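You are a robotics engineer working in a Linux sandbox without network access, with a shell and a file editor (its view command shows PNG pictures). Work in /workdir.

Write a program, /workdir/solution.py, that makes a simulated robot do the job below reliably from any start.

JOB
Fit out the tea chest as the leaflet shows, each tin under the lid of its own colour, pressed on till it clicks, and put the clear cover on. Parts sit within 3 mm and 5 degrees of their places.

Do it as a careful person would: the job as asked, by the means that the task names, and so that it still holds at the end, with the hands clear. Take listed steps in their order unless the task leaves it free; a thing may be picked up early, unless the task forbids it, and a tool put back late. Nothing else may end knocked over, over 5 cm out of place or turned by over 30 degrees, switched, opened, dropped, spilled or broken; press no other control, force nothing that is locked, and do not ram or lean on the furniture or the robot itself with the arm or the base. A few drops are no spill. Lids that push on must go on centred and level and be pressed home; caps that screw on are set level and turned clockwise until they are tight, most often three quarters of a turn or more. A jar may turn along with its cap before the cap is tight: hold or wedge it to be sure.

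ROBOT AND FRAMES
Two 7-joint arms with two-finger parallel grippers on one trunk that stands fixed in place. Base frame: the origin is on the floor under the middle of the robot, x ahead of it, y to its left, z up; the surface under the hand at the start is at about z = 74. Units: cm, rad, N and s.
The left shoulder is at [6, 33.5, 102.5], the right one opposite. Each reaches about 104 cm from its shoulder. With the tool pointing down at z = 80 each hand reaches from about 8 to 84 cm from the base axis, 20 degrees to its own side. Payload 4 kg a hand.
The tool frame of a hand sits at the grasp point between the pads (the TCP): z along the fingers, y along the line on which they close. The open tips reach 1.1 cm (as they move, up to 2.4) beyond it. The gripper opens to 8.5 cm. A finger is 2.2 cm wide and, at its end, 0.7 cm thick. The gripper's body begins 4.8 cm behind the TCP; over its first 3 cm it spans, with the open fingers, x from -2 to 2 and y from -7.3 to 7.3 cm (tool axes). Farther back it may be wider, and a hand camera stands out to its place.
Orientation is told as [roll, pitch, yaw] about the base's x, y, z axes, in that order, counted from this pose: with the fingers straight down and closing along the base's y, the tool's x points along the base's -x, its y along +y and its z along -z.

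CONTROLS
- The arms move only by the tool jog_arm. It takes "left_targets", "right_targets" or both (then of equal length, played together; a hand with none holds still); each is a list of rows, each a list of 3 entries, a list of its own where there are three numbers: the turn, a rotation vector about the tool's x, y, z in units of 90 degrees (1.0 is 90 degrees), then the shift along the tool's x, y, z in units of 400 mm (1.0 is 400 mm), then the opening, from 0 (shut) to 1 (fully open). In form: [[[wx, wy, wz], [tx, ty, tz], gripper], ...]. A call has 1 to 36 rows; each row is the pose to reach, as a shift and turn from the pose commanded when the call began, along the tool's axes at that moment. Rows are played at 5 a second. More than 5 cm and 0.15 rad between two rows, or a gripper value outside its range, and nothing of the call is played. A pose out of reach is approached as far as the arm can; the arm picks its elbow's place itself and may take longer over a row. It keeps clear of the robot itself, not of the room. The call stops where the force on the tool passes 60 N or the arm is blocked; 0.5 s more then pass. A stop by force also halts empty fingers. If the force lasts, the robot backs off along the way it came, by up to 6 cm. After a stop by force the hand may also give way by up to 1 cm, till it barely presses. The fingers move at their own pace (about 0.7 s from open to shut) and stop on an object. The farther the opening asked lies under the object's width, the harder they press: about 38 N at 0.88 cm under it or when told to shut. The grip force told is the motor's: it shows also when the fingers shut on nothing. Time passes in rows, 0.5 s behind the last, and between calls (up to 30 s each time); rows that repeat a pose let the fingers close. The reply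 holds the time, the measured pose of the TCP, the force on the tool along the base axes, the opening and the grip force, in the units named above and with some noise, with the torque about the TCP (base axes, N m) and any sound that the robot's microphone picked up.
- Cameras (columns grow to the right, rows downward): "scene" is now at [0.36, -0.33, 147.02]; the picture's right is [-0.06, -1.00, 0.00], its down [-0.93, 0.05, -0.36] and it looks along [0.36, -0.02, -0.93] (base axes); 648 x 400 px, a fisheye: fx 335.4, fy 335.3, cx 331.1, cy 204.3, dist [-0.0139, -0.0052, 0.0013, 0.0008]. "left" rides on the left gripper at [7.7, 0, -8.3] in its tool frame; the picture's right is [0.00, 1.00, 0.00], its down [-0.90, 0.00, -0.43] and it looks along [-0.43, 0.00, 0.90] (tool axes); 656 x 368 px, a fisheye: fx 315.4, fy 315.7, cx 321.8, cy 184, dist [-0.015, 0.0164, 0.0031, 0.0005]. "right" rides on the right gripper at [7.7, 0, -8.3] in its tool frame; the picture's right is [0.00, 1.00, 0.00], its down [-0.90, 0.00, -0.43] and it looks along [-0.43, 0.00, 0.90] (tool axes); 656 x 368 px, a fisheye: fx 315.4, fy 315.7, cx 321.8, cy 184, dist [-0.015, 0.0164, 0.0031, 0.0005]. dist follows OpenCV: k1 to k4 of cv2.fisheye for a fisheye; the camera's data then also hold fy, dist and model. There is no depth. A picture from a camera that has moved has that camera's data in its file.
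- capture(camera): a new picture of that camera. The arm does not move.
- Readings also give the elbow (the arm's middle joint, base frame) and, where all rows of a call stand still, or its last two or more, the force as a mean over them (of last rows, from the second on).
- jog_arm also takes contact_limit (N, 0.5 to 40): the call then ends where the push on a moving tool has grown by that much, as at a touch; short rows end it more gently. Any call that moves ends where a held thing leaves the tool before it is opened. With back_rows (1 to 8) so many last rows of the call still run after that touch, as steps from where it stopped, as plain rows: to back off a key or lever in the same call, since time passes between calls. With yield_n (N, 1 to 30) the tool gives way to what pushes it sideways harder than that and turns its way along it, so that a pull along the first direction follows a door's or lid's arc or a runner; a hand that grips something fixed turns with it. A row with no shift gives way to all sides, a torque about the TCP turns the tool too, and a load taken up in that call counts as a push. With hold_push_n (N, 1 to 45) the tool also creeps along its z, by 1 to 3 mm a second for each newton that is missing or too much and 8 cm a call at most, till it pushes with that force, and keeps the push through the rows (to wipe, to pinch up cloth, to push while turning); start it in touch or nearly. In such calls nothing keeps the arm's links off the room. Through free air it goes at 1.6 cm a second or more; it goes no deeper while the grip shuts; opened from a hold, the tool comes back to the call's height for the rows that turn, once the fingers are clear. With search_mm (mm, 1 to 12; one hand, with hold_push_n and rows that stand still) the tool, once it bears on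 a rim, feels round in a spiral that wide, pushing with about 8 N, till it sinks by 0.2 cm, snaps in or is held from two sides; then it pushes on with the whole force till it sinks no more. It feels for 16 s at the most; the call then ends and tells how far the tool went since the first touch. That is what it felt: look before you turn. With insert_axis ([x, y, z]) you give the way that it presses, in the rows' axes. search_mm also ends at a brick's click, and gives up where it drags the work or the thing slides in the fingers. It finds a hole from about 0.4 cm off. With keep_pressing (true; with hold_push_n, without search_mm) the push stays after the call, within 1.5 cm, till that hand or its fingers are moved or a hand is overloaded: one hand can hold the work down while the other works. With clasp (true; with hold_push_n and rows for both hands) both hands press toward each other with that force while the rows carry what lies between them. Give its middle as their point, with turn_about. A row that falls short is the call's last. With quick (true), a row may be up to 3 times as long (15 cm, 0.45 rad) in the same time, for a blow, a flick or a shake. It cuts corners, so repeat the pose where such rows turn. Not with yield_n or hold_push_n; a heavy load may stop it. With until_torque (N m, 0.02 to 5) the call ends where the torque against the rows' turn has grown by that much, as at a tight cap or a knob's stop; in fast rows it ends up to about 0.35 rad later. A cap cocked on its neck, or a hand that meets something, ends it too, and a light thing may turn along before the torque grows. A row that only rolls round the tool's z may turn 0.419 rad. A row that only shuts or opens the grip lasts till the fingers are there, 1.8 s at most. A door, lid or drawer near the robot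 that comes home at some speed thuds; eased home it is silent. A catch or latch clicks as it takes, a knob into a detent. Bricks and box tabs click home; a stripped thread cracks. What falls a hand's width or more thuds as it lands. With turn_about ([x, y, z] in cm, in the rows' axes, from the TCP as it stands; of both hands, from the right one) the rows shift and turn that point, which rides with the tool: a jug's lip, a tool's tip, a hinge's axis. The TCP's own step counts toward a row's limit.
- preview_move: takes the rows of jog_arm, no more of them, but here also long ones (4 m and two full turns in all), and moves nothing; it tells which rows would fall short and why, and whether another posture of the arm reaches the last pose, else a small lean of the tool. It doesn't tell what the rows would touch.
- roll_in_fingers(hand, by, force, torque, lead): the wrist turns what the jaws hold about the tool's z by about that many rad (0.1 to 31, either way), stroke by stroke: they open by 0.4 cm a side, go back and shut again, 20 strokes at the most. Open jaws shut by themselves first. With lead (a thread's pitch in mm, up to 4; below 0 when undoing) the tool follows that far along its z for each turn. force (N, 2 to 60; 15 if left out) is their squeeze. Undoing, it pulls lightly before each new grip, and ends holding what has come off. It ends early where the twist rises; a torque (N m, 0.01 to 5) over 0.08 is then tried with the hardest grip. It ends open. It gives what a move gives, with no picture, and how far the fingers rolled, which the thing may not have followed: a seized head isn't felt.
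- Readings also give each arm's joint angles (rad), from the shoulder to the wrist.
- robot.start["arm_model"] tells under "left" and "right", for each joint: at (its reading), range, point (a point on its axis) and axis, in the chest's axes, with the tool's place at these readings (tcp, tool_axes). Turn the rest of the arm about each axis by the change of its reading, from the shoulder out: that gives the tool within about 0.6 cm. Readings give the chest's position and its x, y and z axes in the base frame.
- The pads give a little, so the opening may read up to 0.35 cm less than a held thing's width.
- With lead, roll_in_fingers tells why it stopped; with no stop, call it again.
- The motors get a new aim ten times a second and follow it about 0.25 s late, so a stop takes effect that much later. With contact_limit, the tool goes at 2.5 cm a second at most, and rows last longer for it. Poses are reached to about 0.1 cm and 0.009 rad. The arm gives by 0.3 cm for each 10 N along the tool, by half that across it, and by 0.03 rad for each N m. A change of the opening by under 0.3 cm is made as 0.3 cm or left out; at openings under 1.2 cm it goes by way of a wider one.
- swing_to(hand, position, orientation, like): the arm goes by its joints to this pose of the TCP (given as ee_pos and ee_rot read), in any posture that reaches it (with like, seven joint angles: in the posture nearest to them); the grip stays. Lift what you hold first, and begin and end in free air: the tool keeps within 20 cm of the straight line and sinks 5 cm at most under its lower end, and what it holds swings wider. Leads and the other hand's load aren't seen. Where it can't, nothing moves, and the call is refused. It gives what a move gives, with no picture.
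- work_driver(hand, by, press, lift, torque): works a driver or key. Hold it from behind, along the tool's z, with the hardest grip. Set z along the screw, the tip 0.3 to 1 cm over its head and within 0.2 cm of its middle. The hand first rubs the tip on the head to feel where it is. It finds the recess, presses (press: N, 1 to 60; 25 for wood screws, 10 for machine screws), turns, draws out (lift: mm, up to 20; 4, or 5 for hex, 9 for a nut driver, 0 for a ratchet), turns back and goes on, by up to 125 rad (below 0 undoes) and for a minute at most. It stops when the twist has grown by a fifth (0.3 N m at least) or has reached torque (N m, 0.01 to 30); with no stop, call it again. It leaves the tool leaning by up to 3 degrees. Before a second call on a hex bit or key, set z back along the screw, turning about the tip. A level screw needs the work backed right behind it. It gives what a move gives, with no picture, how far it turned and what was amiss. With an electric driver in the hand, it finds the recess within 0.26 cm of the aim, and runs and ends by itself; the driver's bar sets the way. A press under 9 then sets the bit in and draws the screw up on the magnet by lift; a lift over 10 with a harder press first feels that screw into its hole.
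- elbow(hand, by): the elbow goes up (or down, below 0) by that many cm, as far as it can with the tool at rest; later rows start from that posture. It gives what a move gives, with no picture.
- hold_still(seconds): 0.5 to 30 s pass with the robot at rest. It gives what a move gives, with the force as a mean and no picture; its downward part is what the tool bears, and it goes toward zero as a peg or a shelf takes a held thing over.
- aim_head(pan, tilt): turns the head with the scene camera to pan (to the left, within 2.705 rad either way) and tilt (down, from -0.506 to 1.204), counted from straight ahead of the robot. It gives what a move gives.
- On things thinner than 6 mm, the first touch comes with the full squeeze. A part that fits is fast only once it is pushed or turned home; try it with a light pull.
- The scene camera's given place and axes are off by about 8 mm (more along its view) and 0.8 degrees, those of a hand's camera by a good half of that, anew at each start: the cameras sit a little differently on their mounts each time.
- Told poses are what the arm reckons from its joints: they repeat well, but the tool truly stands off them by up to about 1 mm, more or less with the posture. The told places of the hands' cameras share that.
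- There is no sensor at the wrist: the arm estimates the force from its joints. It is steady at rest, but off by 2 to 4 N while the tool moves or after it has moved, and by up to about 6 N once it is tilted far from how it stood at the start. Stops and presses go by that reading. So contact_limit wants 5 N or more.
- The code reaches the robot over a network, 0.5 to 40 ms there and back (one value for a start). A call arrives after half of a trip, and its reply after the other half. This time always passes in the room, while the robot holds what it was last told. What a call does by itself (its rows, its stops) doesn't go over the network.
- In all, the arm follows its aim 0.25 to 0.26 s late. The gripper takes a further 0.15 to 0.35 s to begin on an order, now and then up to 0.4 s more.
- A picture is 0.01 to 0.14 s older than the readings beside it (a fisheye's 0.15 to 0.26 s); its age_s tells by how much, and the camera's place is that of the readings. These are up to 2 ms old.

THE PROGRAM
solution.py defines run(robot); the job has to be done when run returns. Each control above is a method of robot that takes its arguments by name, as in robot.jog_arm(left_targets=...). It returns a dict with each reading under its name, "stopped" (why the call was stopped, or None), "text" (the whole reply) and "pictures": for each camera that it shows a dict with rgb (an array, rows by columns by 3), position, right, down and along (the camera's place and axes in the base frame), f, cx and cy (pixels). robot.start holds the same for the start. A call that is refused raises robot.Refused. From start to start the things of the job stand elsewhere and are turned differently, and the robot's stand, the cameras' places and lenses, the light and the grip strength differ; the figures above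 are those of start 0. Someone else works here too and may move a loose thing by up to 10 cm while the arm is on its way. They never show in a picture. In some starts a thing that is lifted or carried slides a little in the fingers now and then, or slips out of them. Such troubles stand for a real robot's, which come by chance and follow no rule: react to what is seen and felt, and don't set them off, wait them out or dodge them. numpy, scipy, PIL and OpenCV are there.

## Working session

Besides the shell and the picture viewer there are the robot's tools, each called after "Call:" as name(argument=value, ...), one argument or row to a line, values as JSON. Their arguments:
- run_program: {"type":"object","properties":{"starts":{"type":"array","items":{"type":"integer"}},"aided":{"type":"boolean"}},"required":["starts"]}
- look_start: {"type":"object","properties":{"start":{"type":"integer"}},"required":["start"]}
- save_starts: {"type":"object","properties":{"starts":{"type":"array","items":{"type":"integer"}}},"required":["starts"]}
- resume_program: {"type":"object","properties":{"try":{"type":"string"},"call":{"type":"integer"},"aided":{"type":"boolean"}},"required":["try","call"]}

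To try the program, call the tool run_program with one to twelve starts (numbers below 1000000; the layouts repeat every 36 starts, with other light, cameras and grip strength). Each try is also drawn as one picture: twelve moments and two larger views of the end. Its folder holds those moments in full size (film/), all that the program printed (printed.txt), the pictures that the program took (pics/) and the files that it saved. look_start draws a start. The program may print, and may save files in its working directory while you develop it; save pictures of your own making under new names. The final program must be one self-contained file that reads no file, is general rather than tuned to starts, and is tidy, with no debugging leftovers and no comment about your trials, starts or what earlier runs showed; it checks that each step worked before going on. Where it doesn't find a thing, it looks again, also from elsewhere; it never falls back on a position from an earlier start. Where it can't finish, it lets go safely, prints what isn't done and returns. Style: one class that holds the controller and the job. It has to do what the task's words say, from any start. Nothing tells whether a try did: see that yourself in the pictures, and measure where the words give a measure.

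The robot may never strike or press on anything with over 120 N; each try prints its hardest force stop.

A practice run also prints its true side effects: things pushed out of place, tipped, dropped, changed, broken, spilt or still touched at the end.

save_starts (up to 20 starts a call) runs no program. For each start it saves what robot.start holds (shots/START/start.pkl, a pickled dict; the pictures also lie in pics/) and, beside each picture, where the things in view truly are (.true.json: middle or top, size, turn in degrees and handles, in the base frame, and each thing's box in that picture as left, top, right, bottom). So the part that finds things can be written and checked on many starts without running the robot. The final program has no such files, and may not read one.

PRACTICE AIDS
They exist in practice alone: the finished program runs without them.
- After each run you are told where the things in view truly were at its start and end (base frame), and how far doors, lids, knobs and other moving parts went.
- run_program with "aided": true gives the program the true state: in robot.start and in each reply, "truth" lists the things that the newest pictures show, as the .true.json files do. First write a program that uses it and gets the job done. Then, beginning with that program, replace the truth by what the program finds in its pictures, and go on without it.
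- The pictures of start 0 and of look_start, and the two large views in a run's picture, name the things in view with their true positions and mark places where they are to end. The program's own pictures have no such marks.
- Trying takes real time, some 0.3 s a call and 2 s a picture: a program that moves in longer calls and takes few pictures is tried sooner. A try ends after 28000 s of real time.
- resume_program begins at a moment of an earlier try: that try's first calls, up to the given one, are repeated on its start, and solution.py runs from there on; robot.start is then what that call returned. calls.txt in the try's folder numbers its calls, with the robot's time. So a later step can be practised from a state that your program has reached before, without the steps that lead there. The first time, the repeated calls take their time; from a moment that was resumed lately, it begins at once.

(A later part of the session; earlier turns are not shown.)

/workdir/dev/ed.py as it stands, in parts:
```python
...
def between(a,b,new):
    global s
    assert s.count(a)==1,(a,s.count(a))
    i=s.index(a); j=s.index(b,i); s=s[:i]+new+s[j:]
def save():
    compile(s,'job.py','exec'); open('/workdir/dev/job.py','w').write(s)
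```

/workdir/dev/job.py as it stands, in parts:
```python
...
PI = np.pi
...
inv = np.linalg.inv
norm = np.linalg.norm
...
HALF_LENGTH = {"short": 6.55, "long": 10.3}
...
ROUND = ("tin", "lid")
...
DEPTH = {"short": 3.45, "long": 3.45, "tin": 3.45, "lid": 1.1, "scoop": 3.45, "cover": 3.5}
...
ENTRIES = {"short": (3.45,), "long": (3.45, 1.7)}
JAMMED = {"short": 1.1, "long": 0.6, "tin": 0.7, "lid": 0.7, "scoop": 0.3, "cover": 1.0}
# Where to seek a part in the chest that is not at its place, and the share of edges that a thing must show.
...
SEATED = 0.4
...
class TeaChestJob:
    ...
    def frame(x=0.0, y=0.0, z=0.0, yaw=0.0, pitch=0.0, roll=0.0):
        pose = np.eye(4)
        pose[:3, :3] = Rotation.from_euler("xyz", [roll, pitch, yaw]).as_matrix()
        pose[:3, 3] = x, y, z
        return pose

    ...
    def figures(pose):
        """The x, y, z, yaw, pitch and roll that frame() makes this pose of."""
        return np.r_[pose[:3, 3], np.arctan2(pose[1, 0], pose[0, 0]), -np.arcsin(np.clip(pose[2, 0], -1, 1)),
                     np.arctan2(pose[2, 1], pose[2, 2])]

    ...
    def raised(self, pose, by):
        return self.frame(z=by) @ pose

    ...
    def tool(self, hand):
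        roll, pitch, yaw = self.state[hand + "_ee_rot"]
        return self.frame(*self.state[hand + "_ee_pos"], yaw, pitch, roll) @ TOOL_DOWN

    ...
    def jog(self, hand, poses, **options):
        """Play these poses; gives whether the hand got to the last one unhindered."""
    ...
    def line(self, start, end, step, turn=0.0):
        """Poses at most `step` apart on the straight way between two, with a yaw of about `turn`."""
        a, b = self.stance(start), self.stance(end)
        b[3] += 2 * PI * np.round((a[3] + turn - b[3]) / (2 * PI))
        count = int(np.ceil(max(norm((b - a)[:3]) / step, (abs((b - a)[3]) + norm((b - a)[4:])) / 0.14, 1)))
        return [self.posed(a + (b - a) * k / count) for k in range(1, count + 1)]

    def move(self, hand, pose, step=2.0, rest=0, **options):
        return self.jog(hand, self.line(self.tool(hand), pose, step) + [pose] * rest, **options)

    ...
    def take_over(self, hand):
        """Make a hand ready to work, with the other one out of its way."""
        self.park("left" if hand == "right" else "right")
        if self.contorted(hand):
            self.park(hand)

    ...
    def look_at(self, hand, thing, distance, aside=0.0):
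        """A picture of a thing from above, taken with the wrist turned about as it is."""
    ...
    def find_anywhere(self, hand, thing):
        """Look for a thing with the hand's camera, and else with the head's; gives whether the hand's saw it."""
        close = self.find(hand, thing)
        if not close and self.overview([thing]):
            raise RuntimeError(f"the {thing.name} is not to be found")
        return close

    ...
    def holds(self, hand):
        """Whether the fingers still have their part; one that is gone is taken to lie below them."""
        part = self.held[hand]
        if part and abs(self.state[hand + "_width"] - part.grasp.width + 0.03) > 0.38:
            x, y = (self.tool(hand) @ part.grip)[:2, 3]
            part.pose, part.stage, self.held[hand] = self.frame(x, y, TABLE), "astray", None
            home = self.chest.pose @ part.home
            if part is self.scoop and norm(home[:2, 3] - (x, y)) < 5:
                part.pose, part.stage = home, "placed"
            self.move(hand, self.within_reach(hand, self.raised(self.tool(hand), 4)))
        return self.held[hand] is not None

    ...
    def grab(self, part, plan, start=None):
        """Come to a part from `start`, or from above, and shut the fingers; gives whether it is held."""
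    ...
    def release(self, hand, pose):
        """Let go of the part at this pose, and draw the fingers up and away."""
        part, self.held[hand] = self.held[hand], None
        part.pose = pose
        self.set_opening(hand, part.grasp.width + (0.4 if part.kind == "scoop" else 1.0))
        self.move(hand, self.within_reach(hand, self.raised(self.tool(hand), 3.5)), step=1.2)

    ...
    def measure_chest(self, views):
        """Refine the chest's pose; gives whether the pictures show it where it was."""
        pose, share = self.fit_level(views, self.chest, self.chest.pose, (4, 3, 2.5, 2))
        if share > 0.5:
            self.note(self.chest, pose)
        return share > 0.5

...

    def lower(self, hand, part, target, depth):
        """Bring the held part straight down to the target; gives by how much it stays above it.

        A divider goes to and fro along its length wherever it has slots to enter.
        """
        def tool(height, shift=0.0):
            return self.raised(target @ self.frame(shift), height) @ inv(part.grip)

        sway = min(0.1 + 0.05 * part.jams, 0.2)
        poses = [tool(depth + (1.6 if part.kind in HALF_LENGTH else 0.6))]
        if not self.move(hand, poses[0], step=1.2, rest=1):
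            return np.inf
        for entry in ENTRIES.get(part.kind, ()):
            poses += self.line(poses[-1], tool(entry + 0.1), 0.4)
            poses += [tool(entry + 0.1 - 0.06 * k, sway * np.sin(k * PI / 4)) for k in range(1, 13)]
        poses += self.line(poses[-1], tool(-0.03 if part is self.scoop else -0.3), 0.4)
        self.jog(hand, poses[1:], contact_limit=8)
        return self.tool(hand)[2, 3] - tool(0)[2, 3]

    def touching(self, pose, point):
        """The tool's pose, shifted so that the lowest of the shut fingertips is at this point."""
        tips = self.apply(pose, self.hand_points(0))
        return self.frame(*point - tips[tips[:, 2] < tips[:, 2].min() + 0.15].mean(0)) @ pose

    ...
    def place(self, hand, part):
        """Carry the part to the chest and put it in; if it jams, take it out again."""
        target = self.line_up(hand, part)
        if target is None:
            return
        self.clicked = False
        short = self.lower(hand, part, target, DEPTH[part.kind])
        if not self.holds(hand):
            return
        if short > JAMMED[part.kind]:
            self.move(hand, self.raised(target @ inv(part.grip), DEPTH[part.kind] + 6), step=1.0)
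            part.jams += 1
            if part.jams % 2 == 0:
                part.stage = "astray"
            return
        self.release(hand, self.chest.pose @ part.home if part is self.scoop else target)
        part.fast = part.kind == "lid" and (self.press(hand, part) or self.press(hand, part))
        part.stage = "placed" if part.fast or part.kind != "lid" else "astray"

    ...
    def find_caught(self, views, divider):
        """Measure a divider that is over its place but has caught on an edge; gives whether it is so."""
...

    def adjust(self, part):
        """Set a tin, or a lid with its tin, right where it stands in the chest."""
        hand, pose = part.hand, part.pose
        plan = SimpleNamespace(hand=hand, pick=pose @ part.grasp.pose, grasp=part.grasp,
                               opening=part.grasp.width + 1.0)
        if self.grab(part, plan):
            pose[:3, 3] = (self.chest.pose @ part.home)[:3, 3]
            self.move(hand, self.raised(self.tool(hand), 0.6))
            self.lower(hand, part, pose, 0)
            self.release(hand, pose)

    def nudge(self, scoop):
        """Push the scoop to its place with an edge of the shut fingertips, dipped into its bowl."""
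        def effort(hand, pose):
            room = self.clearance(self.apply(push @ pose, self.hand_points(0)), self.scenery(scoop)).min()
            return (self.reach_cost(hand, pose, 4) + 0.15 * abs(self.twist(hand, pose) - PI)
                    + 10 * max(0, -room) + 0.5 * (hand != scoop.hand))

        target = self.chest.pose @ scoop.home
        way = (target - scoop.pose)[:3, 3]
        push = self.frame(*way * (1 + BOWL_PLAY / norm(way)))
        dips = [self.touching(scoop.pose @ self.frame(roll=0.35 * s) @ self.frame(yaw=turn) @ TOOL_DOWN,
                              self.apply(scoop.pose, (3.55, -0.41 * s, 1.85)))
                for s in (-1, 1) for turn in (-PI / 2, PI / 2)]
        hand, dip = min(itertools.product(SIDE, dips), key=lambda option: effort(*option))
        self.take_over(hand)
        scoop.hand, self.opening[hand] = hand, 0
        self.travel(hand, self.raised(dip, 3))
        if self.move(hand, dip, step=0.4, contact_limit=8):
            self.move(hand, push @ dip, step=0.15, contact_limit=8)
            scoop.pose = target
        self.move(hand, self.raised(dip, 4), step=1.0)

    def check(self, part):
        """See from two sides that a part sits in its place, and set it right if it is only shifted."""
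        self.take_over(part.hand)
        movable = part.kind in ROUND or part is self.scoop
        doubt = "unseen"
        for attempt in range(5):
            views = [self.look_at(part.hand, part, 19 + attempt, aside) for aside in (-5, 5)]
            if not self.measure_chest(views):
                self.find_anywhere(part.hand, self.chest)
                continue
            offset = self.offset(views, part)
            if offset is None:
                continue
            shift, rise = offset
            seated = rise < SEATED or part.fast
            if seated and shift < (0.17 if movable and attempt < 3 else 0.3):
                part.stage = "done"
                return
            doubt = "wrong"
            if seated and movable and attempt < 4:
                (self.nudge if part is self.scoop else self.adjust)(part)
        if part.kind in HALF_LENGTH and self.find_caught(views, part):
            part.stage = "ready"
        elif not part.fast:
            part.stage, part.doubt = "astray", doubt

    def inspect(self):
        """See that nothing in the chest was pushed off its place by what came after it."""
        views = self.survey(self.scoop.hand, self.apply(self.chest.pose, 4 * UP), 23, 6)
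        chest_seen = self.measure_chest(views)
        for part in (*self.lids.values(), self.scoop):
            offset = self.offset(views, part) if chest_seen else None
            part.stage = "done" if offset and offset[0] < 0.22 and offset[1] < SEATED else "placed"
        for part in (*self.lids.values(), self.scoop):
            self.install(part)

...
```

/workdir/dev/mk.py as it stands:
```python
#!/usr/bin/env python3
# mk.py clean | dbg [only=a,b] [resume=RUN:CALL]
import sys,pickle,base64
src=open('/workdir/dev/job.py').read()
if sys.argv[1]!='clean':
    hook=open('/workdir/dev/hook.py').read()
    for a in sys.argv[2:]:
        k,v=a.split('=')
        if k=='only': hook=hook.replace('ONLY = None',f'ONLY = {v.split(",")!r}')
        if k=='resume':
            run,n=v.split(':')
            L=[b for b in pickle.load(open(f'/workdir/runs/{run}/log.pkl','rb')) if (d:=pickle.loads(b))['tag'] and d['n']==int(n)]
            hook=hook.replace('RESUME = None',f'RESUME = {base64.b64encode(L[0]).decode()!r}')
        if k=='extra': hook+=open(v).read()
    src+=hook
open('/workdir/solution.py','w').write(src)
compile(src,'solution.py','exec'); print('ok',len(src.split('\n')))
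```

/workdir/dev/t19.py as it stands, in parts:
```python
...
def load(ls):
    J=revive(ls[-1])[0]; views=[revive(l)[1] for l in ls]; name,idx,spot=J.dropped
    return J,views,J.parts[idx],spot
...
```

```bash
cd /workdir; cp dev/job.py dev/job_v7.py; cat > /tmp/e1.py <<'E'
import sys; sys.path.insert(0,'/workdir/dev'); import ed; from ed import *
rep('"long": 0.6, "tin": 0.7','"long": 2.0, "tin": 0.7')
rep('''            if part is self.scoop and norm(home[:2, 3] - (x, y)) < 5:
''','''            if norm(home[:2, 3] - (x, y)) < {"scoop": 5, "short": 1, "long": 1}.get(part.kind, 0):
''')
between('''    def lower(self, hand, part, target, depth):''','''    def touching(''','''    def holding(self, part, pose, height=0.0, shift=0.0):
        """The tool's pose with the held part this high over a pose, and shifted along its length."""
        return self.raised(pose @ self.frame(shift), height) @ inv(part.grip)

    def height_over(self, part, pose):
        return (self.tool(part.hand) - self.holding(part, pose))[2, 3]

    def lower(self, part, target, depth):
        """Bring the held part straight down to the target; a divider goes to and fro where it enters slots."""
        sway = min(0.1 + 0.05 * part.jams, 0.2)
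        poses = [self.holding(part, target, depth + (1.6 if part.kind in HALF_LENGTH else 0.6))]
        for entry in ENTRIES.get(part.kind, ()):
            poses += self.line(poses[-1], self.holding(part, target, entry + 0.1), 0.4)
            poses += [self.holding(part, target, entry + 0.1 - 0.06 * k, sway * np.sin(k * PI / 4))
                      for k in range(1, 13)]
        poses += self.line(poses[-1], self.holding(part, target, -0.03 if part is self.scoop else -0.3), 0.4)
        if self.move(part.hand, poses[0], step=1.2, rest=1):
            self.jog(part.hand, poses[1:], contact_limit=8)

    def work_home(self, divider, target):
        """Push the long divider on, to and fro, if a notch has caught; pulled out, it would take the chest along."""
        for sway in (0.2, 0.25, 0.3):
            height = self.height_over(divider, target)
            if 0.25 < height < JAMMED["long"] and self.holds(divider.hand):
                self.jog(divider.hand, [self.holding(divider, target, z, sway * np.sin(k * PI / 4))
                                        for k, z in enumerate(np.arange(height, -0.4, -0.04))], contact_limit=22)

''')
rep('''        short = self.lower(hand, part, target, DEPTH[part.kind])
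        if not self.holds(hand):
            return
        if short > JAMMED[part.kind]:
            self.move(hand, self.raised(target @ inv(part.grip), DEPTH[part.kind] + 6), step=1.0)
''','''        self.lower(part, target, DEPTH[part.kind])
        if part.kind == "long":
            self.work_home(part, target)
        if not self.holds(hand):
            return
        if self.height_over(part, target) > JAMMED[part.kind]:
            self.move(hand, self.holding(part, target, DEPTH[part.kind] + 6), step=1.0)
''')
between('''    def adjust(self, part):''','''    def nudge(''','''    def adjust(self, part):
        """Set a part right where it stands in the chest: the long divider, a tin, or a lid with its tin."""
        hand, home = part.hand, self.chest.pose @ part.home
        part.pose = self.frame(*self.figures(part.pose)[:4])
        target = self.frame(*home[:3, 3], self.figures(part.pose if part.kind in ROUND else home)[3])
        plan = SimpleNamespace(hand=hand, pick=part.pose @ part.grasp.pose, grasp=part.grasp,
                               opening=part.grasp.width + 1.0)
        if self.grab(part, plan):
            if part.kind == "long":
                self.work_home(part, target)
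            else:
                self.lower(part, target, 0)
            self.release(hand, target)

''')
between('''    def check(self, part):''','''    def inspect(''','''    def check(self, part):
        """See from two sides that a part sits in its place, and set it right if it is only shifted or caught."""
        self.take_over(part.hand)
        movable = part.kind in ROUND or part is self.scoop
        doubt, caught = "unseen", False
        for attempt in range(5):
            views = [self.look_at(part.hand, part, 19 + attempt, aside) for aside in (-5, 5)]
            if not self.measure_chest(views):
                self.find_anywhere(part.hand, self.chest)
                continue
            offset = self.offset(views, part)
            seated = offset and (offset[1] < SEATED or part.fast)
            if seated and offset[0] < (0.17 if movable and attempt < 3 else 0.3):
                part.stage = "done"
                return
            doubt = "wrong" if offset else doubt
            caught = part.kind in HALF_LENGTH and attempt > 0 and self.find_caught(views, part)
            if caught and part.kind == "short":
                part.stage = "ready"
                return
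            if attempt < 4 and (caught or seated and movable):
                (self.nudge if part is self.scoop else self.adjust)(part)
        if caught:
            raise RuntimeError("the long divider is stuck")
        if not part.fast:
            part.stage, part.doubt = "astray", doubt

''')
save()
E
python3 /tmp/e1.py; grep -n "\.lower(" dev/job.py; python3 dev/mk.py dbg resume=025_start41:88 only=long; python3 - <<'P'
import pickle
L=[pickle.loads(b) for b in pickle.load(open('/workdir/runs/025_start41/log.pkl','rb'))]
for d in L:
    if 80<d['n']<92: 
        p=d['job']['dividers'][3]; print(d['n'],d['tag'],p.stage,p.hand,d['job']['held']['left'] is not None)
P
```

```text
1560:        self.lower(part, target, DEPTH[part.kind])
1611:                self.lower(part, target, 0)
ok 1917
82 look ready left True
88 look placed left False
90 look placed left False
```

```bash
cd /workdir; cat > /tmp/e2.py <<'E'
import sys; sys.path.insert(0,'/workdir/dev'); import ed; from ed import *
rep('''            else:
                self.lower(part, target, 0)
''','''            else:
                self.move(hand, self.raised(self.tool(hand), 0.6))
                self.lower(part, target, 0)
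''')
save()
E
python3 /tmp/e2.py; python3 dev/mk.py dbg resume=025_start41:88 only=long
```

```text
ok 1918
```

Call:
resume_program(
  try="025_start41",
  call=88,
  aided=true,
)

```text
start 41: the program ran to its end; ended at 204 s after 19 calls; force stops 0; side effects: none; picture: runs/028_start41/film.png
truly, at the start (base frame, cm): tea chest middle [57.5, 2.0, 76.1], turned -90.0 degrees; short divider middle [66.0, 32.0, 77.5], turned -90.0 degrees; short divider middle [69.0, 32.0, 77.5], turned -90.0 degrees; short divider middle [72.0, 32.0, 77.5], turned -90.0 degrees; long divider middle [75.0, 32.0, 77.5], turned -90.0 degrees; red tea tin middle [62.7, 51.5, 76.6], turned 27.0 degrees; green tea tin middle [42.2, 14.6, 76.6], turned -139.0 degrees; yellow tea tin middle [40.7, 42.4, 76.6], turned -76.0 degrees; blue tea tin middle [84.8, 38.9, 76.6], turned 132.0 degrees; white tea tin middle [53.2, 31.8, 76.6], turned 19.0 degrees; purple tea tin middle [61.2, 20.3, 76.6], turned -81.0 degrees; tea scoop middle [70.8, 2.3, 75.1], turned -26.0 degrees; clear chest cover middle [80.0, -40.4, 77.0], turned -2.0 degrees; red tin lid middle [45.0, -46.5, 74.6], turned -10.0 degrees; green tin lid middle [57.9, -29.5, 74.6], turned 41.0 degrees; yellow tin lid middle [44.1, 1.9, 74.6], turned -87.0 degrees
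truly, at the end (base frame, cm): tea chest middle [57.5, 2.0, 76.1], turned -90.0 degrees; short divider middle [57.5, 7.6, 76.4], turned 180.0 degrees; short divider middle [57.5, 1.1, 76.4], turned 180.0 degrees; short divider middle [57.4, -5.4, 76.4], turned 180.0 degrees; long divider middle [57.5, 3.9, 76.4], turned -90.0 degrees; red tea tin middle [62.7, 51.5, 76.6], turned 27.0 degrees; green tea tin middle [42.2, 14.6, 76.6], turned -139.0 degrees; yellow tea tin middle [40.7, 42.4, 76.6], turned -76.0 degrees; blue tea tin middle [84.8, 38.9, 76.6], turned 132.0 degrees; white tea tin middle [53.2, 31.8, 76.6], turned 19.0 degrees; purple tea tin middle [61.2, 20.3, 76.6], turned -81.0 degrees; tea scoop middle [70.8, 2.3, 75.1], turned -26.0 degrees; clear chest cover middle [80.0, -40.4, 77.0], turned -2.0 degrees; red tin lid middle [45.0, -46.5, 74.6], turned -10.0 degrees; green tin lid middle [57.9, -29.5, 74.6], turned 41.0 degrees; yellow tin lid middle [44.1, 1.9, 74.6], turned -87.0 degrees
Not done: red tin, green tin, yellow tin, blue tin, white tin, purple tin, red lid, green lid, yellow lid, blue lid, white lid, purple lid, scoop, cover
calls 107 cpu 1 robot time 203.9
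```

```bash
cd /workdir; grep -v "^    fit chest" runs/028_start41/log.txt | cut -c1-200 | head -60
```

```text
=== long divider (call 88)
  [89] t176 look_at>travel 4  L [52.76  2.38 86.7 ] [0.003, 0.298, -1.567] F[-3.7, -2.4, 1.0] w8.52 g0.1
  [90] look left (look_at)
  [91] t178 look_at>travel 6  L [62.76  2.45 86.67] [-0.007, 0.298, -1.571] F[-2.9, -1.8, -0.1] w8.52 g0.0
  [92] look left (look_at)
    fit long divider 0.50 (57.51 3.86 75.03 | -91.0 -0.0 0.0) err[-0.09 -0.04 -0.57] -1.0deg truetilt 5 shift (0.00 0.00 0.00 | 0.0 -0.0 0.0)
    fit long divider 0.33 (57.50 3.87 75.01 | -91.0 -0.0 0.0) err[-0.1  -0.03 -0.59] -1.0deg truetilt 5 shift (0.00 0.00 0.00 | 0.0 -0.0 0.0)
    offset long divider None (-1.85 -0.00 0.75 | 0.0 -0.0 0.0)
  [93] t179 look_at>travel 6  L [52.69  2.48 87.73] [0.0, 0.305, -1.567] F[-1.8, -0.7, -0.7] w8.52 g0.0
  [94] look left (look_at)
  [95] t181 look_at>travel 6  L [62.81  2.47 87.74] [0.0, 0.298, -1.569] F[-3.1, -0.5, 0.6] w8.52 g0.0
  [96] look left (look_at)
    fit long divider 0.46 (57.56 3.78 75.16 | -90.9 -0.0 0.0) err[-0.04 -0.12 -0.44] -0.9deg truetilt 5 shift (0.00 0.00 0.00 | 0.0 -0.0 0.0)
    fit long divider 0.30 (57.56 3.77 75.18 | -91.0 -0.0 0.0) err[-0.04 -0.13 -0.42] -1.0deg truetilt 5 shift (0.00 0.00 0.00 | 0.0 -0.0 0.0)
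    offset long divider None (-1.85 -0.00 0.75 | 0.0 -0.0 0.0)
    fit long divider 1.00 (57.66 3.73 75.55 | -89.6 -5.2 0.0) err[ 0.06 -0.02 -0.06] 0.4deg truetilt 5 shift (0.00 0.00 0.00 | 0.0 -0.0 0.0)
    fit long divider 1.00 (57.66 3.72 75.55 | -89.6 -5.1 0.0) err[ 0.06 -0.02 -0.05] 0.4deg truetilt 5 shift (0.00 0.00 0.00 | 0.0 -0.0 0.0)
    fit long divider 1.00 (57.66 3.74 75.56 | -89.6 -5.3 -0.0) err[ 0.06 -0.01 -0.05] 0.4deg truetilt 5 shift (0.00 0.00 0.00 | 0.0 -0.0 0.0)
    fit long divider 0.30 (57.59 3.78 77.17 | -90.0 12.5 -0.0) err[-0.01 -0.49  1.53] -0.0deg truetilt 5 shift (0.00 0.00 0.00 | 0.0 -0.0 0.0)
    fit long divider 0.38 (57.52 3.27 77.12 | -90.4 -16.1 0.1) err[-0.08 -0.15  1.45] -0.4deg truetilt 5 shift (0.00 0.00 0.00 | 0.0 -0.0 0.0)
    fit long divider 1.00 (57.66 3.73 75.56 | -89.6 -5.2 -0.0) err[ 0.06 -0.02 -0.05] 0.4deg truetilt 5 shift (0.00 0.00 0.00 | 0.0 -0.0 0.0)
    fit long divider 0.27 (57.56 3.79 76.88 | -88.9 6.9 0.1) err[-0.04 -0.31  1.26] 1.1deg truetilt 5 shift (0.00 0.00 0.00 | 0.0 -0.0 0.0)
    fit long divider 0.37 (57.31 3.93 76.82 | -89.6 -5.2 -0.0) err[-0.29  0.18  1.21] 0.4deg truetilt 5 shift (0.00 0.00 0.00 | 0.0 -0.0 0.0)
    fit long divider 0.26 (57.55 4.01 78.78 | -88.9 17.1 0.3) err[-0.05 -0.39  3.1 ] 1.1deg truetilt 5 shift (0.00 0.00 0.00 | 0.0 -0.0 0.0)
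    fit long divider 0.22 (57.53 3.40 79.24 | -90.2 -15.1 0.0) err[-0.07 -0.06  3.58] -0.2deg truetilt 5 shift (0.00 0.00 0.00 | 0.0 -0.0 0.0)
  [97] t184 grab>travel 6  L [57.62  3.7  82.66] [0.002, 0.004, -1.56] F[-2.3, -0.6, 0.6] w1.48 g0.1
  [98] t185 grab>move 6 {'contact_limit': 10} L [57.73  3.79 79.86] [-0.002, -0.002, -1.567] F[-0.9, 0.3, 0.6] w1.48 g0.0
  [99] t186 grab>set_opening 2  L [57.69  3.8  79.85] [-0.002, -0.002, -1.565] F[-2.3, 1.2, 0.6] w0.52 g32.6
  [100] t193 adjust>work_home 30 {'contact_limit': 22} L [57.49  3.74 78.88] [0.003, 0.007, -1.573] F[-1.0, -2.8, 4.1] w0.48 g32.4
  [101] t194 release>set_opening 2  L [57.48  3.74 78.88] [0.003, 0.007, -1.573] F[-1.1, -1.3, 0.0] w1.48 g0.0
  [102] t196 release>move 3  L [57.54  4.03 82.17] [0.003, 0.0, -1.575] F[-0.9, -0.6, 0.4] w1.48 g0.1
  [103] t198 look_at>travel 7  L [52.71  2.67 88.76] [0.0, 0.3, -1.571] F[-2.7, -1.4, -0.1] w8.52 g0.1
  [104] look left (look_at)
  [105] t199 look_at>travel 6  L [62.73  2.57 88.68] [0.0, 0.3, -1.571] F[-3.7, -3.3, 0.6] w8.52 g0.0
  [106] look left (look_at)
    fit long divider 1.00 (57.49 3.91 74.69 | -90.2 -0.0 0.0) err[-0.01  0.01 -0.01] -0.2deg shift (0.00 0.00 0.00 | 0.0 -0.0 0.0)
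    fit long divider 1.00 (57.49 3.97 74.71 | -90.2 -0.0 0.0) err[-0.01  0.07  0.01] -0.2deg shift (0.00 0.00 0.00 | 0.0 -0.0 0.0)
    offset long divider 0.10,-0.04 (-1.94 -0.04 0.75 | -0.1 -0.0 0.0)
=== red tin (call 106)
=== green tin (call 106)
=== yellow tin (call 106)
=== blue tin (call 106)
=== white tin (call 106)
=== purple tin (call 106)
=== red lid (call 106)
=== green lid (call 106)
=== yellow lid (call 106)
=== blue lid (call 106)
=== white lid (call 106)
=== purple lid (call 106)
=== scoop (call 106)
=== inspect (call 106)
=== cover (call 106)
  [107] t204 park>travel 19  L [41.08 51.03 97.08] [0.001, 0.0, -3.14] F[-2.1, 0.1, 0.8] w8.52 g0.0
Not done: red tin, green tin, yellow tin, blue tin, white tin, purple tin, red lid, green lid, yellow lid, blue lid, white lid, purple lid, scoop, cover
calls 107 cpu 1 robot time 203.9
```

```bash
cd /workdir; python3 dev/mk.py dbg
```

```text
ok 1918
```

Call:
run_program(
  starts=[48,49,50,51,52,53,54,55,56,57],
  aided=true,
)

```text
start 48: the program ran to its end; ended at 635 s after 363 calls; force stops 0; side effects: none; picture: runs/029_start48/film.png
truly, at the start (base frame, cm): tea chest middle [56.2, 3.8, 76.1], turned -85.0 degrees; short divider middle [66.0, 32.0, 77.5], turned -90.0 degrees; short divider middle [69.0, 32.0, 77.5], turned -90.0 degrees; short divider middle [72.0, 32.0, 77.5], turned -90.0 degrees; long divider middle [75.0, 32.0, 77.5], turned -90.0 degrees; red tea tin middle [46.7, 24.8, 76.6], turned 26.0 degrees; green tea tin middle [55.9, 38.5, 76.6], turned -88.0 degrees; yellow tea tin middle [56.4, 50.4, 76.6], turned -135.0 degrees; blue tea tin middle [37.6, 32.7, 76.6], turned -52.0 degrees; white tea tin middle [66.2, 50.9, 76.6], turned 3.0 degrees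; purple tea tin middle [71.2, 12.1, 76.6], turned 83.0 degrees; tea scoop middle [36.5, 10.6, 75.1], turned 75.0 degrees; clear chest cover middle [78.9, -36.1, 77.0], turned 63.0 degrees; red tin lid middle [43.5, -36.2, 74.6], turned -72.0 degrees; green tin lid middle [52.5, -29.7, 74.6], turned 127.0 degrees; yellow tin lid middle [72.8, -6.2, 74.6], turned 94.0 degrees
truly, at the end (base frame, cm): tea chest middle [56.2, 3.8, 76.1], turned -85.0 degrees; short divider middle [55.7, 9.3, 76.4], turned -174.0 degrees; short divider middle [56.3, 2.9, 76.4], turned -175.0 degrees; short divider middle [57.0, -3.6, 76.4], turned -175.0 degrees; long divider middle [56.0, 5.7, 76.4], turned -84.0 degrees; red tea tin middle [58.7, 13.0, 77.3], turned 8.0 degrees; green tea tin middle [59.3, 6.4, 77.3], turned -120.0 degrees; yellow tea tin middle [59.9, -0.1, 77.3], turned 166.0 degrees; blue tea tin middle [52.2, 12.3, 77.3], turned -73.0 degrees; white tea tin middle [52.8, 5.7, 77.3], turned -42.0 degrees; purple tea tin middle [53.4, -0.7, 77.3], turned 68.0 degrees; tea scoop middle [57.0, -6.4, 75.8], turned -85.0 degrees; clear chest cover middle [56.3, 3.8, 79.8], turned 95.0 degrees; red tin lid middle [58.7, 13.0, 79.6], turned -27.0 degrees; green tin lid middle [59.3, 6.4, 79.6], turned 156.0 degrees; yellow tin lid middle [59.9, -0.1, 79.6], turned 95.0 degrees
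The tea chest is fitted out.
calls 363 cpu 49 robot time 634.9

start 49: the program ran to its end; ended at 952 s after 474 calls; force stops 0; side effects: none; picture: runs/029_start49/film.png
truly, at the start (base frame, cm): tea chest middle [51.0, 2.3, 76.1], turned 174.0 degrees; short divider middle [67.1, 22.3, 77.5], turned -88.0 degrees; short divider middle [70.1, 22.4, 77.5], turned -88.0 degrees; short divider middle [73.1, 22.5, 77.5], turned -88.0 degrees; long divider middle [76.1, 22.6, 77.5], turned -88.0 degrees; red tea tin middle [50.8, 23.4, 76.6], turned -69.0 degrees; green tea tin middle [31.6, 40.5, 76.6], turned 10.0 degrees; yellow tea tin middle [55.5, 33.0, 76.6], turned -72.0 degrees; blue tea tin middle [57.4, 41.6, 76.6], turned 8.0 degrees; white tea tin middle [44.6, 37.1, 76.6], turned 101.0 degrees; purple tea tin middle [56.4, 50.0, 76.6], turned -99.0 degrees; tea scoop middle [71.0, 6.6, 75.1], turned 165.0 degrees; clear chest cover middle [79.4, -33.1, 77.0], turned 14.0 degrees; red tin lid middle [42.6, -38.6, 74.6], turned -58.0 degrees; green tin lid middle [52.8, -29.9, 74.6], turned 3.0 degrees; yellow tin lid middle [67.2, -13.1, 74.6], turned -13.0 degrees
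truly, at the end (base frame, cm): tea chest middle [51.0, 2.3, 76.1], turned 174.0 degrees; short divider middle [56.6, 1.7, 76.4], turned -96.0 degrees; short divider middle [50.1, 2.3, 76.4], turned -96.0 degrees; short divider middle [43.6, 3.1, 76.4], turned 84.0 degrees; long divider middle [52.9, 2.1, 76.4], turned 174.0 degrees; red tea tin middle [59.5, -1.9, 77.3], turned -94.0 degrees; green tea tin middle [53.0, -1.2, 77.3], turned -41.0 degrees; yellow tea tin middle [46.5, -0.5, 77.3], turned -102.0 degrees; blue tea tin middle [60.2, 4.5, 77.3], turned -36.0 degrees; white tea tin middle [53.7, 5.1, 77.3], turned 73.0 degrees; purple tea tin middle [47.3, 6.0, 77.3], turned -145.0 degrees; tea scoop middle [41.0, 3.4, 75.8], turned 174.0 degrees; clear chest cover middle [51.0, 2.4, 79.8], turned -6.0 degrees; red tin lid middle [59.5, -1.9, 79.6], turned -28.0 degrees; green tin lid middle [53.0, -1.2, 79.6], turned 40.0 degrees; yellow tin lid middle [46.5, -0.5, 79.6], turned 9.0 degrees
The tea chest is fitted out.
calls 474 cpu 136 robot time 951.5

start 50: the program ran to its end; ended at 675 s after 401 calls; force stops 0; side effects: none; picture: runs/029_start50/film.png
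truly, at the start (base frame, cm): tea chest middle [44.7, -1.8, 76.1], turned -180.0 degrees; short divider middle [66.0, 22.0, 77.5], turned -90.0 degrees; short divider middle [69.0, 22.0, 77.5], turned -90.0 degrees; short divider middle [72.0, 22.0, 77.5], turned -90.0 degrees; long divider middle [75.0, 22.0, 77.5], turned -90.0 degrees; red tea tin middle [29.3, 17.9, 76.6], turned 60.0 degrees; green tea tin middle [65.6, 2.6, 76.6], turned -105.0 degrees; yellow tea tin middle [84.1, 23.9, 76.6], turned -13.0 degrees; blue tea tin middle [59.1, 39.2, 76.6], turned 20.0 degrees; white tea tin middle [51.7, 13.8, 76.6], turned 12.0 degrees; purple tea tin middle [67.4, 37.7, 76.6], turned 95.0 degrees; tea scoop middle [68.7, -10.3, 75.1], turned -153.0 degrees; clear chest cover middle [70.9, -44.1, 77.0], turned -91.0 degrees; red tin lid middle [46.4, -48.0, 74.6], turned 54.0 degrees; green tin lid middle [57.0, -52.2, 74.6], turned -83.0 degrees; yellow tin lid middle [50.9, -26.1, 74.6], turned -34.0 degrees
truly, at the end (base frame, cm): tea chest middle [44.7, -1.8, 76.1], turned -180.0 degrees; short divider middle [50.2, -1.8, 76.4], turned -90.0 degrees; short divider middle [43.7, -1.8, 76.4], turned -90.0 degrees; short divider middle [37.2, -1.8, 76.4], turned -90.0 degrees; long divider middle [46.6, -1.8, 76.4], turned -180.0 degrees; red tea tin middle [53.6, -4.9, 77.3], turned 52.0 degrees; green tea tin middle [47.0, -4.9, 77.3], turned -97.0 degrees; yellow tea tin middle [40.6, -5.0, 77.3], turned -52.0 degrees; blue tea tin middle [53.5, 1.6, 77.3], turned -17.0 degrees; white tea tin middle [47.1, 1.5, 77.3], turned -5.0 degrees; purple tea tin middle [40.5, 1.6, 77.3], turned 48.0 degrees; tea scoop middle [34.5, -1.7, 75.8], turned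 -180.0 degrees; clear chest cover middle [44.7, -1.7, 79.8], turned 180.0 degrees; red tin lid middle [53.6, -4.9, 79.6], turned 105.0 degrees; green tin lid middle [47.0, -4.9, 79.6], turned -52.0 degrees; yellow tin lid middle [40.6, -5.0, 79.6], turned -5.0 degrees
The tea chest is fitted out.
calls 401 cpu 53 robot time 674.9

start 51: the program ran to its end; ended at 659 s after 378 calls; force stops 0; side effects: none; picture: runs/029_start51/film.png
truly, at the start (base frame, cm): tea chest middle [57.2, 0.5, 76.1], turned -90.0 degrees; short divider middle [66.7, 31.8, 77.5], turned -87.0 degrees; short divider middle [69.7, 32.0, 77.5], turned -87.0 degrees; short divider middle [72.7, 32.2, 77.5], turned -87.0 degrees; long divider middle [75.7, 32.4, 77.5], turned -87.0 degrees; red tea tin middle [51.7, 44.8, 76.6], turned -28.0 degrees; green tea tin middle [47.9, 31.6, 76.6], turned 13.0 degrees; yellow tea tin middle [75.0, 49.2, 76.6], turned -130.0 degrees; blue tea tin middle [35.2, 23.6, 76.6], turned 4.0 degrees; white tea tin middle [48.6, 20.3, 76.6], turned -111.0 degrees; purple tea tin middle [58.4, 32.8, 76.6], turned 42.0 degrees; tea scoop middle [61.4, 20.5, 75.1], turned -70.0 degrees; clear chest cover middle [78.6, -37.5, 77.0], turned 122.0 degrees; red tin lid middle [50.7, -44.1, 74.6], turned 44.0 degrees; green tin lid middle [54.7, -34.6, 74.6], turned 100.0 degrees; yellow tin lid middle [72.5, -13.2, 74.6], turned -106.0 degrees
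truly, at the end (base frame, cm): tea chest middle [57.2, 0.5, 76.1], turned -90.0 degrees; short divider middle [57.3, 6.1, 76.4], turned 180.0 degrees; short divider middle [57.3, -0.4, 76.4], turned 180.0 degrees; short divider middle [57.3, -6.9, 76.4], turned 180.0 degrees; long divider middle [57.3, 2.4, 76.4], turned -90.0 degrees; red tea tin middle [60.6, 9.4, 77.3], turned -67.0 degrees; green tea tin middle [60.5, 2.9, 77.3], turned -18.0 degrees; yellow tea tin middle [60.6, -3.7, 77.3], turned -173.0 degrees; blue tea tin middle [54.0, 9.4, 77.3], turned -12.0 degrees; white tea tin middle [54.1, 2.9, 77.3], turned -122.0 degrees; purple tea tin middle [54.1, -3.6, 77.3], turned -1.0 degrees; tea scoop middle [57.1, -9.8, 75.8], turned -90.0 degrees; clear chest cover middle [57.2, 0.4, 79.8], turned 90.0 degrees; red tin lid middle [60.6, 9.4, 79.6], turned 87.0 degrees; green tin lid middle [60.5, 2.9, 79.6], turned 138.0 degrees; yellow tin lid middle [60.6, -3.7, 79.6], turned -121.0 degrees
The tea chest is fitted out.
calls 378 cpu 50 robot time 659.4

start 52: the program ran to its end; ended at 674 s after 389 calls; force stops 0; side effects: none; picture: runs/029_start52/film.png
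truly, at the start (base frame, cm): tea chest middle [59.1, 1.9, 76.1], turned -92.0 degrees; short divider middle [63.3, 35.6, 77.5], turned -73.0 degrees; short divider middle [66.2, 36.5, 77.5], turned -73.0 degrees; short divider middle [69.0, 37.4, 77.5], turned -73.0 degrees; long divider middle [71.9, 38.3, 77.5], turned -73.0 degrees; red tea tin middle [41.7, 35.8, 76.6], turned 43.0 degrees; green tea tin middle [37.2, 20.8, 76.6], turned -25.0 degrees; yellow tea tin middle [55.1, 39.4, 76.6], turned -28.0 degrees; blue tea tin middle [51.1, 22.4, 76.6], turned -134.0 degrees; white tea tin middle [50.2, 31.0, 76.6], turned 88.0 degrees; purple tea tin middle [60.7, 51.9, 76.6], turned 9.0 degrees; tea scoop middle [72.6, 8.4, 75.1], turned -24.0 degrees; clear chest cover middle [77.1, -36.3, 77.0], turned -53.0 degrees; red tin lid middle [55.6, -31.9, 74.6], turned 77.0 degrees; green tin lid middle [53.6, -45.8, 74.6], turned -178.0 degrees; yellow tin lid middle [40.6, -14.2, 74.6], turned -151.0 degrees
truly, at the end (base frame, cm): tea chest middle [59.1, 1.9, 76.1], turned -92.0 degrees; short divider middle [59.3, 7.5, 76.4], turned 178.0 degrees; short divider middle [59.1, 1.0, 76.4], turned 178.0 degrees; short divider middle [58.9, -5.5, 76.4], turned 178.0 degrees; long divider middle [59.2, 3.8, 76.4], turned -92.0 degrees; red tea tin middle [62.7, 10.7, 77.3], turned 16.0 degrees; green tea tin middle [62.5, 4.2, 77.3], turned -26.0 degrees; yellow tea tin middle [62.2, -2.3, 77.3], turned -65.0 degrees; blue tea tin middle [56.2, 10.9, 77.3], turned -145.0 degrees; white tea tin middle [56.0, 4.4, 77.3], turned 72.0 degrees; purple tea tin middle [55.8, -2.3, 77.3], turned -45.0 degrees; tea scoop middle [58.8, -8.3, 75.8], turned -91.0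 degrees; clear chest cover middle [59.2, 1.8, 79.8], turned -92.0 degrees; red tin lid middle [62.7, 10.7, 79.6], turned 108.0 degrees; green tin lid middle [62.5, 4.2, 79.6], turned -128.0 degrees; yellow tin lid middle [62.2, -2.3, 79.6], turned -143.0 degrees
The tea chest is fitted out.
calls 389 cpu 51 robot time 674.1

start 53: the program ran to its end; ended at 717 s after 405 calls; force stops 0; side effects: none; picture: runs/029_start53/film.png
truly, at the start (base frame, cm): tea chest middle [57.3, -7.8, 76.1], turned -87.0 degrees; short divider middle [66.0, 22.0, 77.5], turned -90.0 degrees; short divider middle [69.0, 22.0, 77.5], turned -90.0 degrees; short divider middle [72.0, 22.0, 77.5], turned -90.0 degrees; long divider middle [75.0, 22.0, 77.5], turned -90.0 degrees; red tea tin middle [57.6, 28.2, 76.6], turned 165.0 degrees; green tea tin middle [43.8, 30.6, 76.6], turned -50.0 degrees; yellow tea tin middle [35.3, 5.0, 76.6], turned -178.0 degrees; blue tea tin middle [52.2, 41.4, 76.6], turned -53.0 degrees; white tea tin middle [50.0, 16.3, 76.6], turned -59.0 degrees; purple tea tin middle [64.3, 37.1, 76.6], turned -146.0 degrees; tea scoop middle [72.4, -5.4, 75.1], turned 178.0 degrees; clear chest cover middle [75.1, -47.0, 77.0], turned -92.0 degrees; red tin lid middle [37.8, -15.6, 74.6], turned 48.0 degrees; green tin lid middle [71.7, -25.1, 74.6], turned 89.0 degrees; yellow tin lid middle [42.4, 3.8, 74.6], turned 87.0 degrees
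truly, at the end (base frame, cm): tea chest middle [57.3, -7.8, 76.1], turned -87.0 degrees; short divider middle [57.0, -2.3, 76.4], turned -177.0 degrees; short divider middle [57.3, -8.8, 76.4], turned -177.0 degrees; short divider middle [57.7, -15.3, 76.4], turned -177.0 degrees; long divider middle [57.2, -6.1, 76.4], turned -87.0 degrees; red tea tin middle [60.2, 1.2, 77.3], turned 139.0 degrees; green tea tin middle [60.5, -5.3, 77.3], turned -84.0 degrees; yellow tea tin middle [60.8, -11.8, 77.3], turned 143.0 degrees; blue tea tin middle [53.7, 0.9, 77.3], turned -104.0 degrees; white tea tin middle [54.1, -5.7, 77.3], turned -66.0 degrees; purple tea tin middle [54.3, -12.0, 77.3], turned 175.0 degrees; tea scoop middle [57.7, -18.0, 75.8], turned -87.0 degrees; clear chest cover middle [57.4, -7.9, 79.8], turned -87.0 degrees; red tin lid middle [60.2, 1.2, 79.6], turned 49.0 degrees; green tin lid middle [60.5, -5.3, 79.6], turned 63.0 degrees; yellow tin lid middle [60.8, -11.8, 79.6], turned 83.0 degrees
The tea chest is fitted out.
calls 405 cpu 55 robot time 717.4

start 54: the program ran to its end; ended at 690 s after 385 calls; force stops 0; side effects: none; picture: runs/029_start54/film.png
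truly, at the start (base frame, cm): tea chest middle [57.5, 2.0, 76.1], turned -90.0 degrees; short divider middle [59.7, 33.4, 77.5], turned -84.0 degrees; short divider middle [62.7, 33.7, 77.5], turned -84.0 degrees; short divider middle [65.7, 34.0, 77.5], turned -84.0 degrees; long divider middle [68.7, 34.4, 77.5], turned -84.0 degrees; red tea tin middle [33.3, 42.1, 76.6], turned -41.0 degrees; green tea tin middle [40.6, 2.7, 76.6], turned -29.0 degrees; yellow tea tin middle [29.4, 14.1, 76.6], turned 61.0 degrees; blue tea tin middle [41.1, 24.6, 76.6], turned 51.0 degrees; white tea tin middle [54.0, 21.0, 76.6], turned 14.0 degrees; purple tea tin middle [51.7, 37.4, 76.6], turned -90.0 degrees; tea scoop middle [70.3, 3.8, 75.1], turned -165.0 degrees; clear chest cover middle [73.1, -42.4, 77.0], turned -174.0 degrees; red tin lid middle [51.8, -26.7, 74.6], turned -64.0 degrees; green tin lid middle [44.0, -47.9, 74.6], turned 145.0 degrees; yellow tin lid middle [57.6, -16.6, 74.6], turned 89.0 degrees
truly, at the end (base frame, cm): tea chest middle [57.5, 2.0, 76.1], turned -90.0 degrees; short divider middle [57.5, 7.6, 76.4], turned 180.0 degrees; short divider middle [57.5, 1.1, 76.4], turned 180.0 degrees; short divider middle [57.4, -5.4, 76.4], turned 180.0 degrees; long divider middle [57.5, 3.8, 76.4], turned -90.0 degrees; red tea tin middle [60.8, 10.8, 77.3], turned -86.0 degrees; green tea tin middle [60.8, 4.5, 77.3], turned -14.0 degrees; yellow tea tin middle [60.8, -2.1, 77.3], turned 68.0 degrees; blue tea tin middle [54.3, 10.7, 77.3], turned 33.0 degrees; white tea tin middle [54.3, 4.4, 77.3], turned 0.0 degrees; purple tea tin middle [54.3, -2.0, 77.3], turned -132.0 degrees; tea scoop middle [57.4, -8.2, 75.8], turned -90.0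 degrees; clear chest cover middle [57.5, 2.0, 79.8], turned -90.0 degrees; red tin lid middle [60.8, 10.8, 79.6], turned -33.0 degrees; green tin lid middle [60.8, 4.5, 79.6], turned -169.0 degrees; yellow tin lid middle [60.8, -2.1, 79.6], turned 57.0 degrees
The tea chest is fitted out.
calls 385 cpu 53 robot time 690.0

start 55: the program ran to its end; ended at 772 s after 422 calls; force stops 0; side effects: none; picture: runs/029_start55/film.png
truly, at the start (base frame, cm): tea chest middle [58.2, 13.8, 76.1], turned -88.0 degrees; short divider middle [66.0, 42.0, 77.5], turned -90.0 degrees; short divider middle [69.0, 42.0, 77.5], turned -90.0 degrees; short divider middle [72.0, 42.0, 77.5], turned -90.0 degrees; long divider middle [75.0, 42.0, 77.5], turned -90.0 degrees; red tea tin middle [42.4, 23.1, 76.6], turned 89.0 degrees; green tea tin middle [52.6, 44.2, 76.6], turned 118.0 degrees; yellow tea tin middle [61.2, 57.3, 76.6], turned -130.0 degrees; blue tea tin middle [33.5, 50.7, 76.6], turned -37.0 degrees; white tea tin middle [57.6, 32.9, 76.6], turned -85.0 degrees; purple tea tin middle [32.8, 39.6, 76.6], turned 60.0 degrees; tea scoop middle [39.7, 5.8, 75.1], turned -74.0 degrees; clear chest cover middle [77.8, -25.1, 77.0], turned -179.0 degrees; red tin lid middle [43.1, -13.0, 74.6], turned 98.0 degrees; green tin lid middle [58.3, -28.3, 74.6], turned 175.0 degrees; yellow tin lid middle [40.3, -30.3, 74.6], turned -127.0 degrees
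truly, at the end (base frame, cm): tea chest middle [58.2, 13.8, 76.1], turned -88.0 degrees; short divider middle [58.0, 19.4, 76.4], turned -178.0 degrees; short divider middle [58.2, 12.9, 76.4], turned -178.0 degrees; short divider middle [58.4, 6.4, 76.4], turned -178.0 degrees; long divider middle [58.2, 15.6, 76.4], turned -88.0 degrees; red tea tin middle [61.2, 22.7, 77.3], turned 91.0 degrees; green tea tin middle [61.4, 16.1, 77.3], turned 86.0 degrees; yellow tea tin middle [61.7, 9.8, 77.3], turned -174.0 degrees; blue tea tin middle [54.8, 22.6, 77.3], turned -84.0 degrees; white tea tin middle [54.9, 16.1, 77.3], turned -109.0 degrees; purple tea tin middle [55.0, 9.6, 77.3], turned 16.0 degrees; tea scoop middle [58.4, 3.7, 75.8], turned -89.0 degrees; clear chest cover middle [58.2, 13.8, 79.8], turned -88.0 degrees; red tin lid middle [61.2, 22.7, 79.6], turned 143.0 degrees; green tin lid middle [61.4, 16.1, 79.6], turned -147.0 degrees; yellow tin lid middle [61.6, 9.8, 79.7], turned -89.0 degrees
The tea chest is fitted out.
calls 422 cpu 81 robot time 772.4

start 56: the program ran to its end; ended at 650 s after 385 calls; force stops 0; side effects: none; picture: runs/029_start56/film.png
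truly, at the start (base frame, cm): tea chest middle [50.5, 9.0, 76.1], turned -3.0 degrees; short divider middle [64.4, 37.0, 77.5], turned -100.0 degrees; short divider middle [67.4, 36.5, 77.5], turned -100.0 degrees; short divider middle [70.3, 36.0, 77.5], turned -100.0 degrees; long divider middle [73.3, 35.5, 77.5], turned -100.0 degrees; red tea tin middle [71.7, 13.0, 76.6], turned -153.0 degrees; green tea tin middle [76.8, 51.9, 76.6], turned -142.0 degrees; yellow tea tin middle [46.9, 27.3, 76.6], turned 2.0 degrees; blue tea tin middle [66.3, 23.6, 76.6], turned 97.0 degrees; white tea tin middle [56.2, 25.5, 76.6], turned 71.0 degrees; purple tea tin middle [32.8, 31.3, 76.6], turned 114.0 degrees; tea scoop middle [61.9, -9.5, 75.1], turned -26.0 degrees; clear chest cover middle [76.6, -35.1, 77.0], turned -42.0 degrees; red tin lid middle [43.5, -15.1, 74.6], turned 67.0 degrees; green tin lid middle [52.8, -33.7, 74.6], turned 96.0 degrees; yellow tin lid middle [48.6, -5.7, 74.6], turned -142.0 degrees
truly, at the end (base frame, cm): tea chest middle [50.5, 9.0, 76.1], turned -3.0 degrees; short divider middle [44.9, 9.2, 76.4], turned -93.0 degrees; short divider middle [51.4, 8.9, 76.4], turned -93.0 degrees; short divider middle [57.9, 8.6, 76.4], turned -93.0 degrees; long divider middle [48.7, 9.0, 76.4], turned -3.0 degrees; red tea tin middle [41.9, 12.6, 77.3], turned -164.0 degrees; green tea tin middle [48.3, 12.3, 77.3], turned 172.0 degrees; yellow tea tin middle [54.9, 12.0, 77.3], turned -13.0 degrees; blue tea tin middle [41.6, 6.1, 77.3], turned 69.0 degrees; white tea tin middle [48.0, 5.8, 77.3], turned 35.0 degrees; purple tea tin middle [54.5, 5.6, 77.3], turned 87.0 degrees; tea scoop middle [60.6, 8.5, 75.8], turned -2.0 degrees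; clear chest cover middle [50.5, 8.9, 79.8], turned -2.0 degrees; red tin lid middle [41.9, 12.6, 79.6], turned 92.0 degrees; green tin lid middle [48.3, 12.3, 79.6], turned 144.0 degrees; yellow tin lid middle [54.9, 12.0, 79.6], turned -137.0 degrees
The tea chest is fitted out.
calls 385 cpu 54 robot time 649.8

start 57: the program ran to its end; ended at 675 s after 385 calls; force stops 0; side effects: none; picture: runs/029_start57/film.png
truly, at the start (base frame, cm): tea chest middle [43.0, 12.9, 76.1], turned 77.0 degrees; short divider middle [65.6, 46.2, 77.5], turned -90.0 degrees; short divider middle [68.6, 46.2, 77.5], turned -90.0 degrees; short divider middle [71.6, 46.2, 77.5], turned -90.0 degrees; long divider middle [74.6, 46.2, 77.5], turned -90.0 degrees; red tea tin middle [53.1, 47.8, 76.6], turned -175.0 degrees; green tea tin middle [64.2, 62.1, 76.6], turned -35.0 degrees; yellow tea tin middle [38.4, 33.1, 76.6], turned 68.0 degrees; blue tea tin middle [34.9, 49.6, 76.6], turned -143.0 degrees; white tea tin middle [50.8, 37.6, 76.6], turned -114.0 degrees; purple tea tin middle [68.9, 33.1, 76.6], turned 157.0 degrees; tea scoop middle [67.8, 16.3, 75.1], turned 34.0 degrees; clear chest cover middle [84.8, -24.8, 77.0], turned -111.0 degrees; red tin lid middle [59.6, 0.7, 74.6], turned -51.0 degrees; green tin lid middle [50.1, -20.4, 74.6], turned 175.0 degrees; yellow tin lid middle [68.8, -1.1, 74.6], turned -3.0 degrees
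truly, at the end (base frame, cm): tea chest middle [43.1, 12.9, 76.1], turned 77.0 degrees; short divider middle [41.8, 7.5, 76.4], turned 167.0 degrees; short divider middle [43.3, 13.8, 76.4], turned 167.0 degrees; short divider middle [44.9, 20.1, 76.4], turned 167.0 degrees; long divider middle [42.7, 11.2, 76.4], turned 76.0 degrees; red tea tin middle [37.9, 5.0, 77.3], turned 120.0 degrees; green tea tin middle [39.4, 11.4, 77.3], turned -95.0 degrees; yellow tea tin middle [40.9, 17.8, 77.3], turned 39.0 degrees; blue tea tin middle [44.2, 3.6, 77.3], turned 149.0 degrees; white tea tin middle [45.7, 9.8, 77.3], turned -146.0 degrees; purple tea tin middle [47.2, 16.2, 77.3], turned 131.0 degrees; tea scoop middle [45.5, 22.8, 75.8], turned 76.0 degrees; clear chest cover middle [43.1, 13.0, 79.8], turned -104.0 degrees; red tin lid middle [37.9, 5.0, 79.6], turned -50.0 degrees; green tin lid middle [39.4, 11.4, 79.6], turned -149.0 degrees; yellow tin lid middle [40.9, 17.8, 79.6], turned 34.0 degrees
The tea chest is fitted out.
calls 385 cpu 53 robot time 675.3
```

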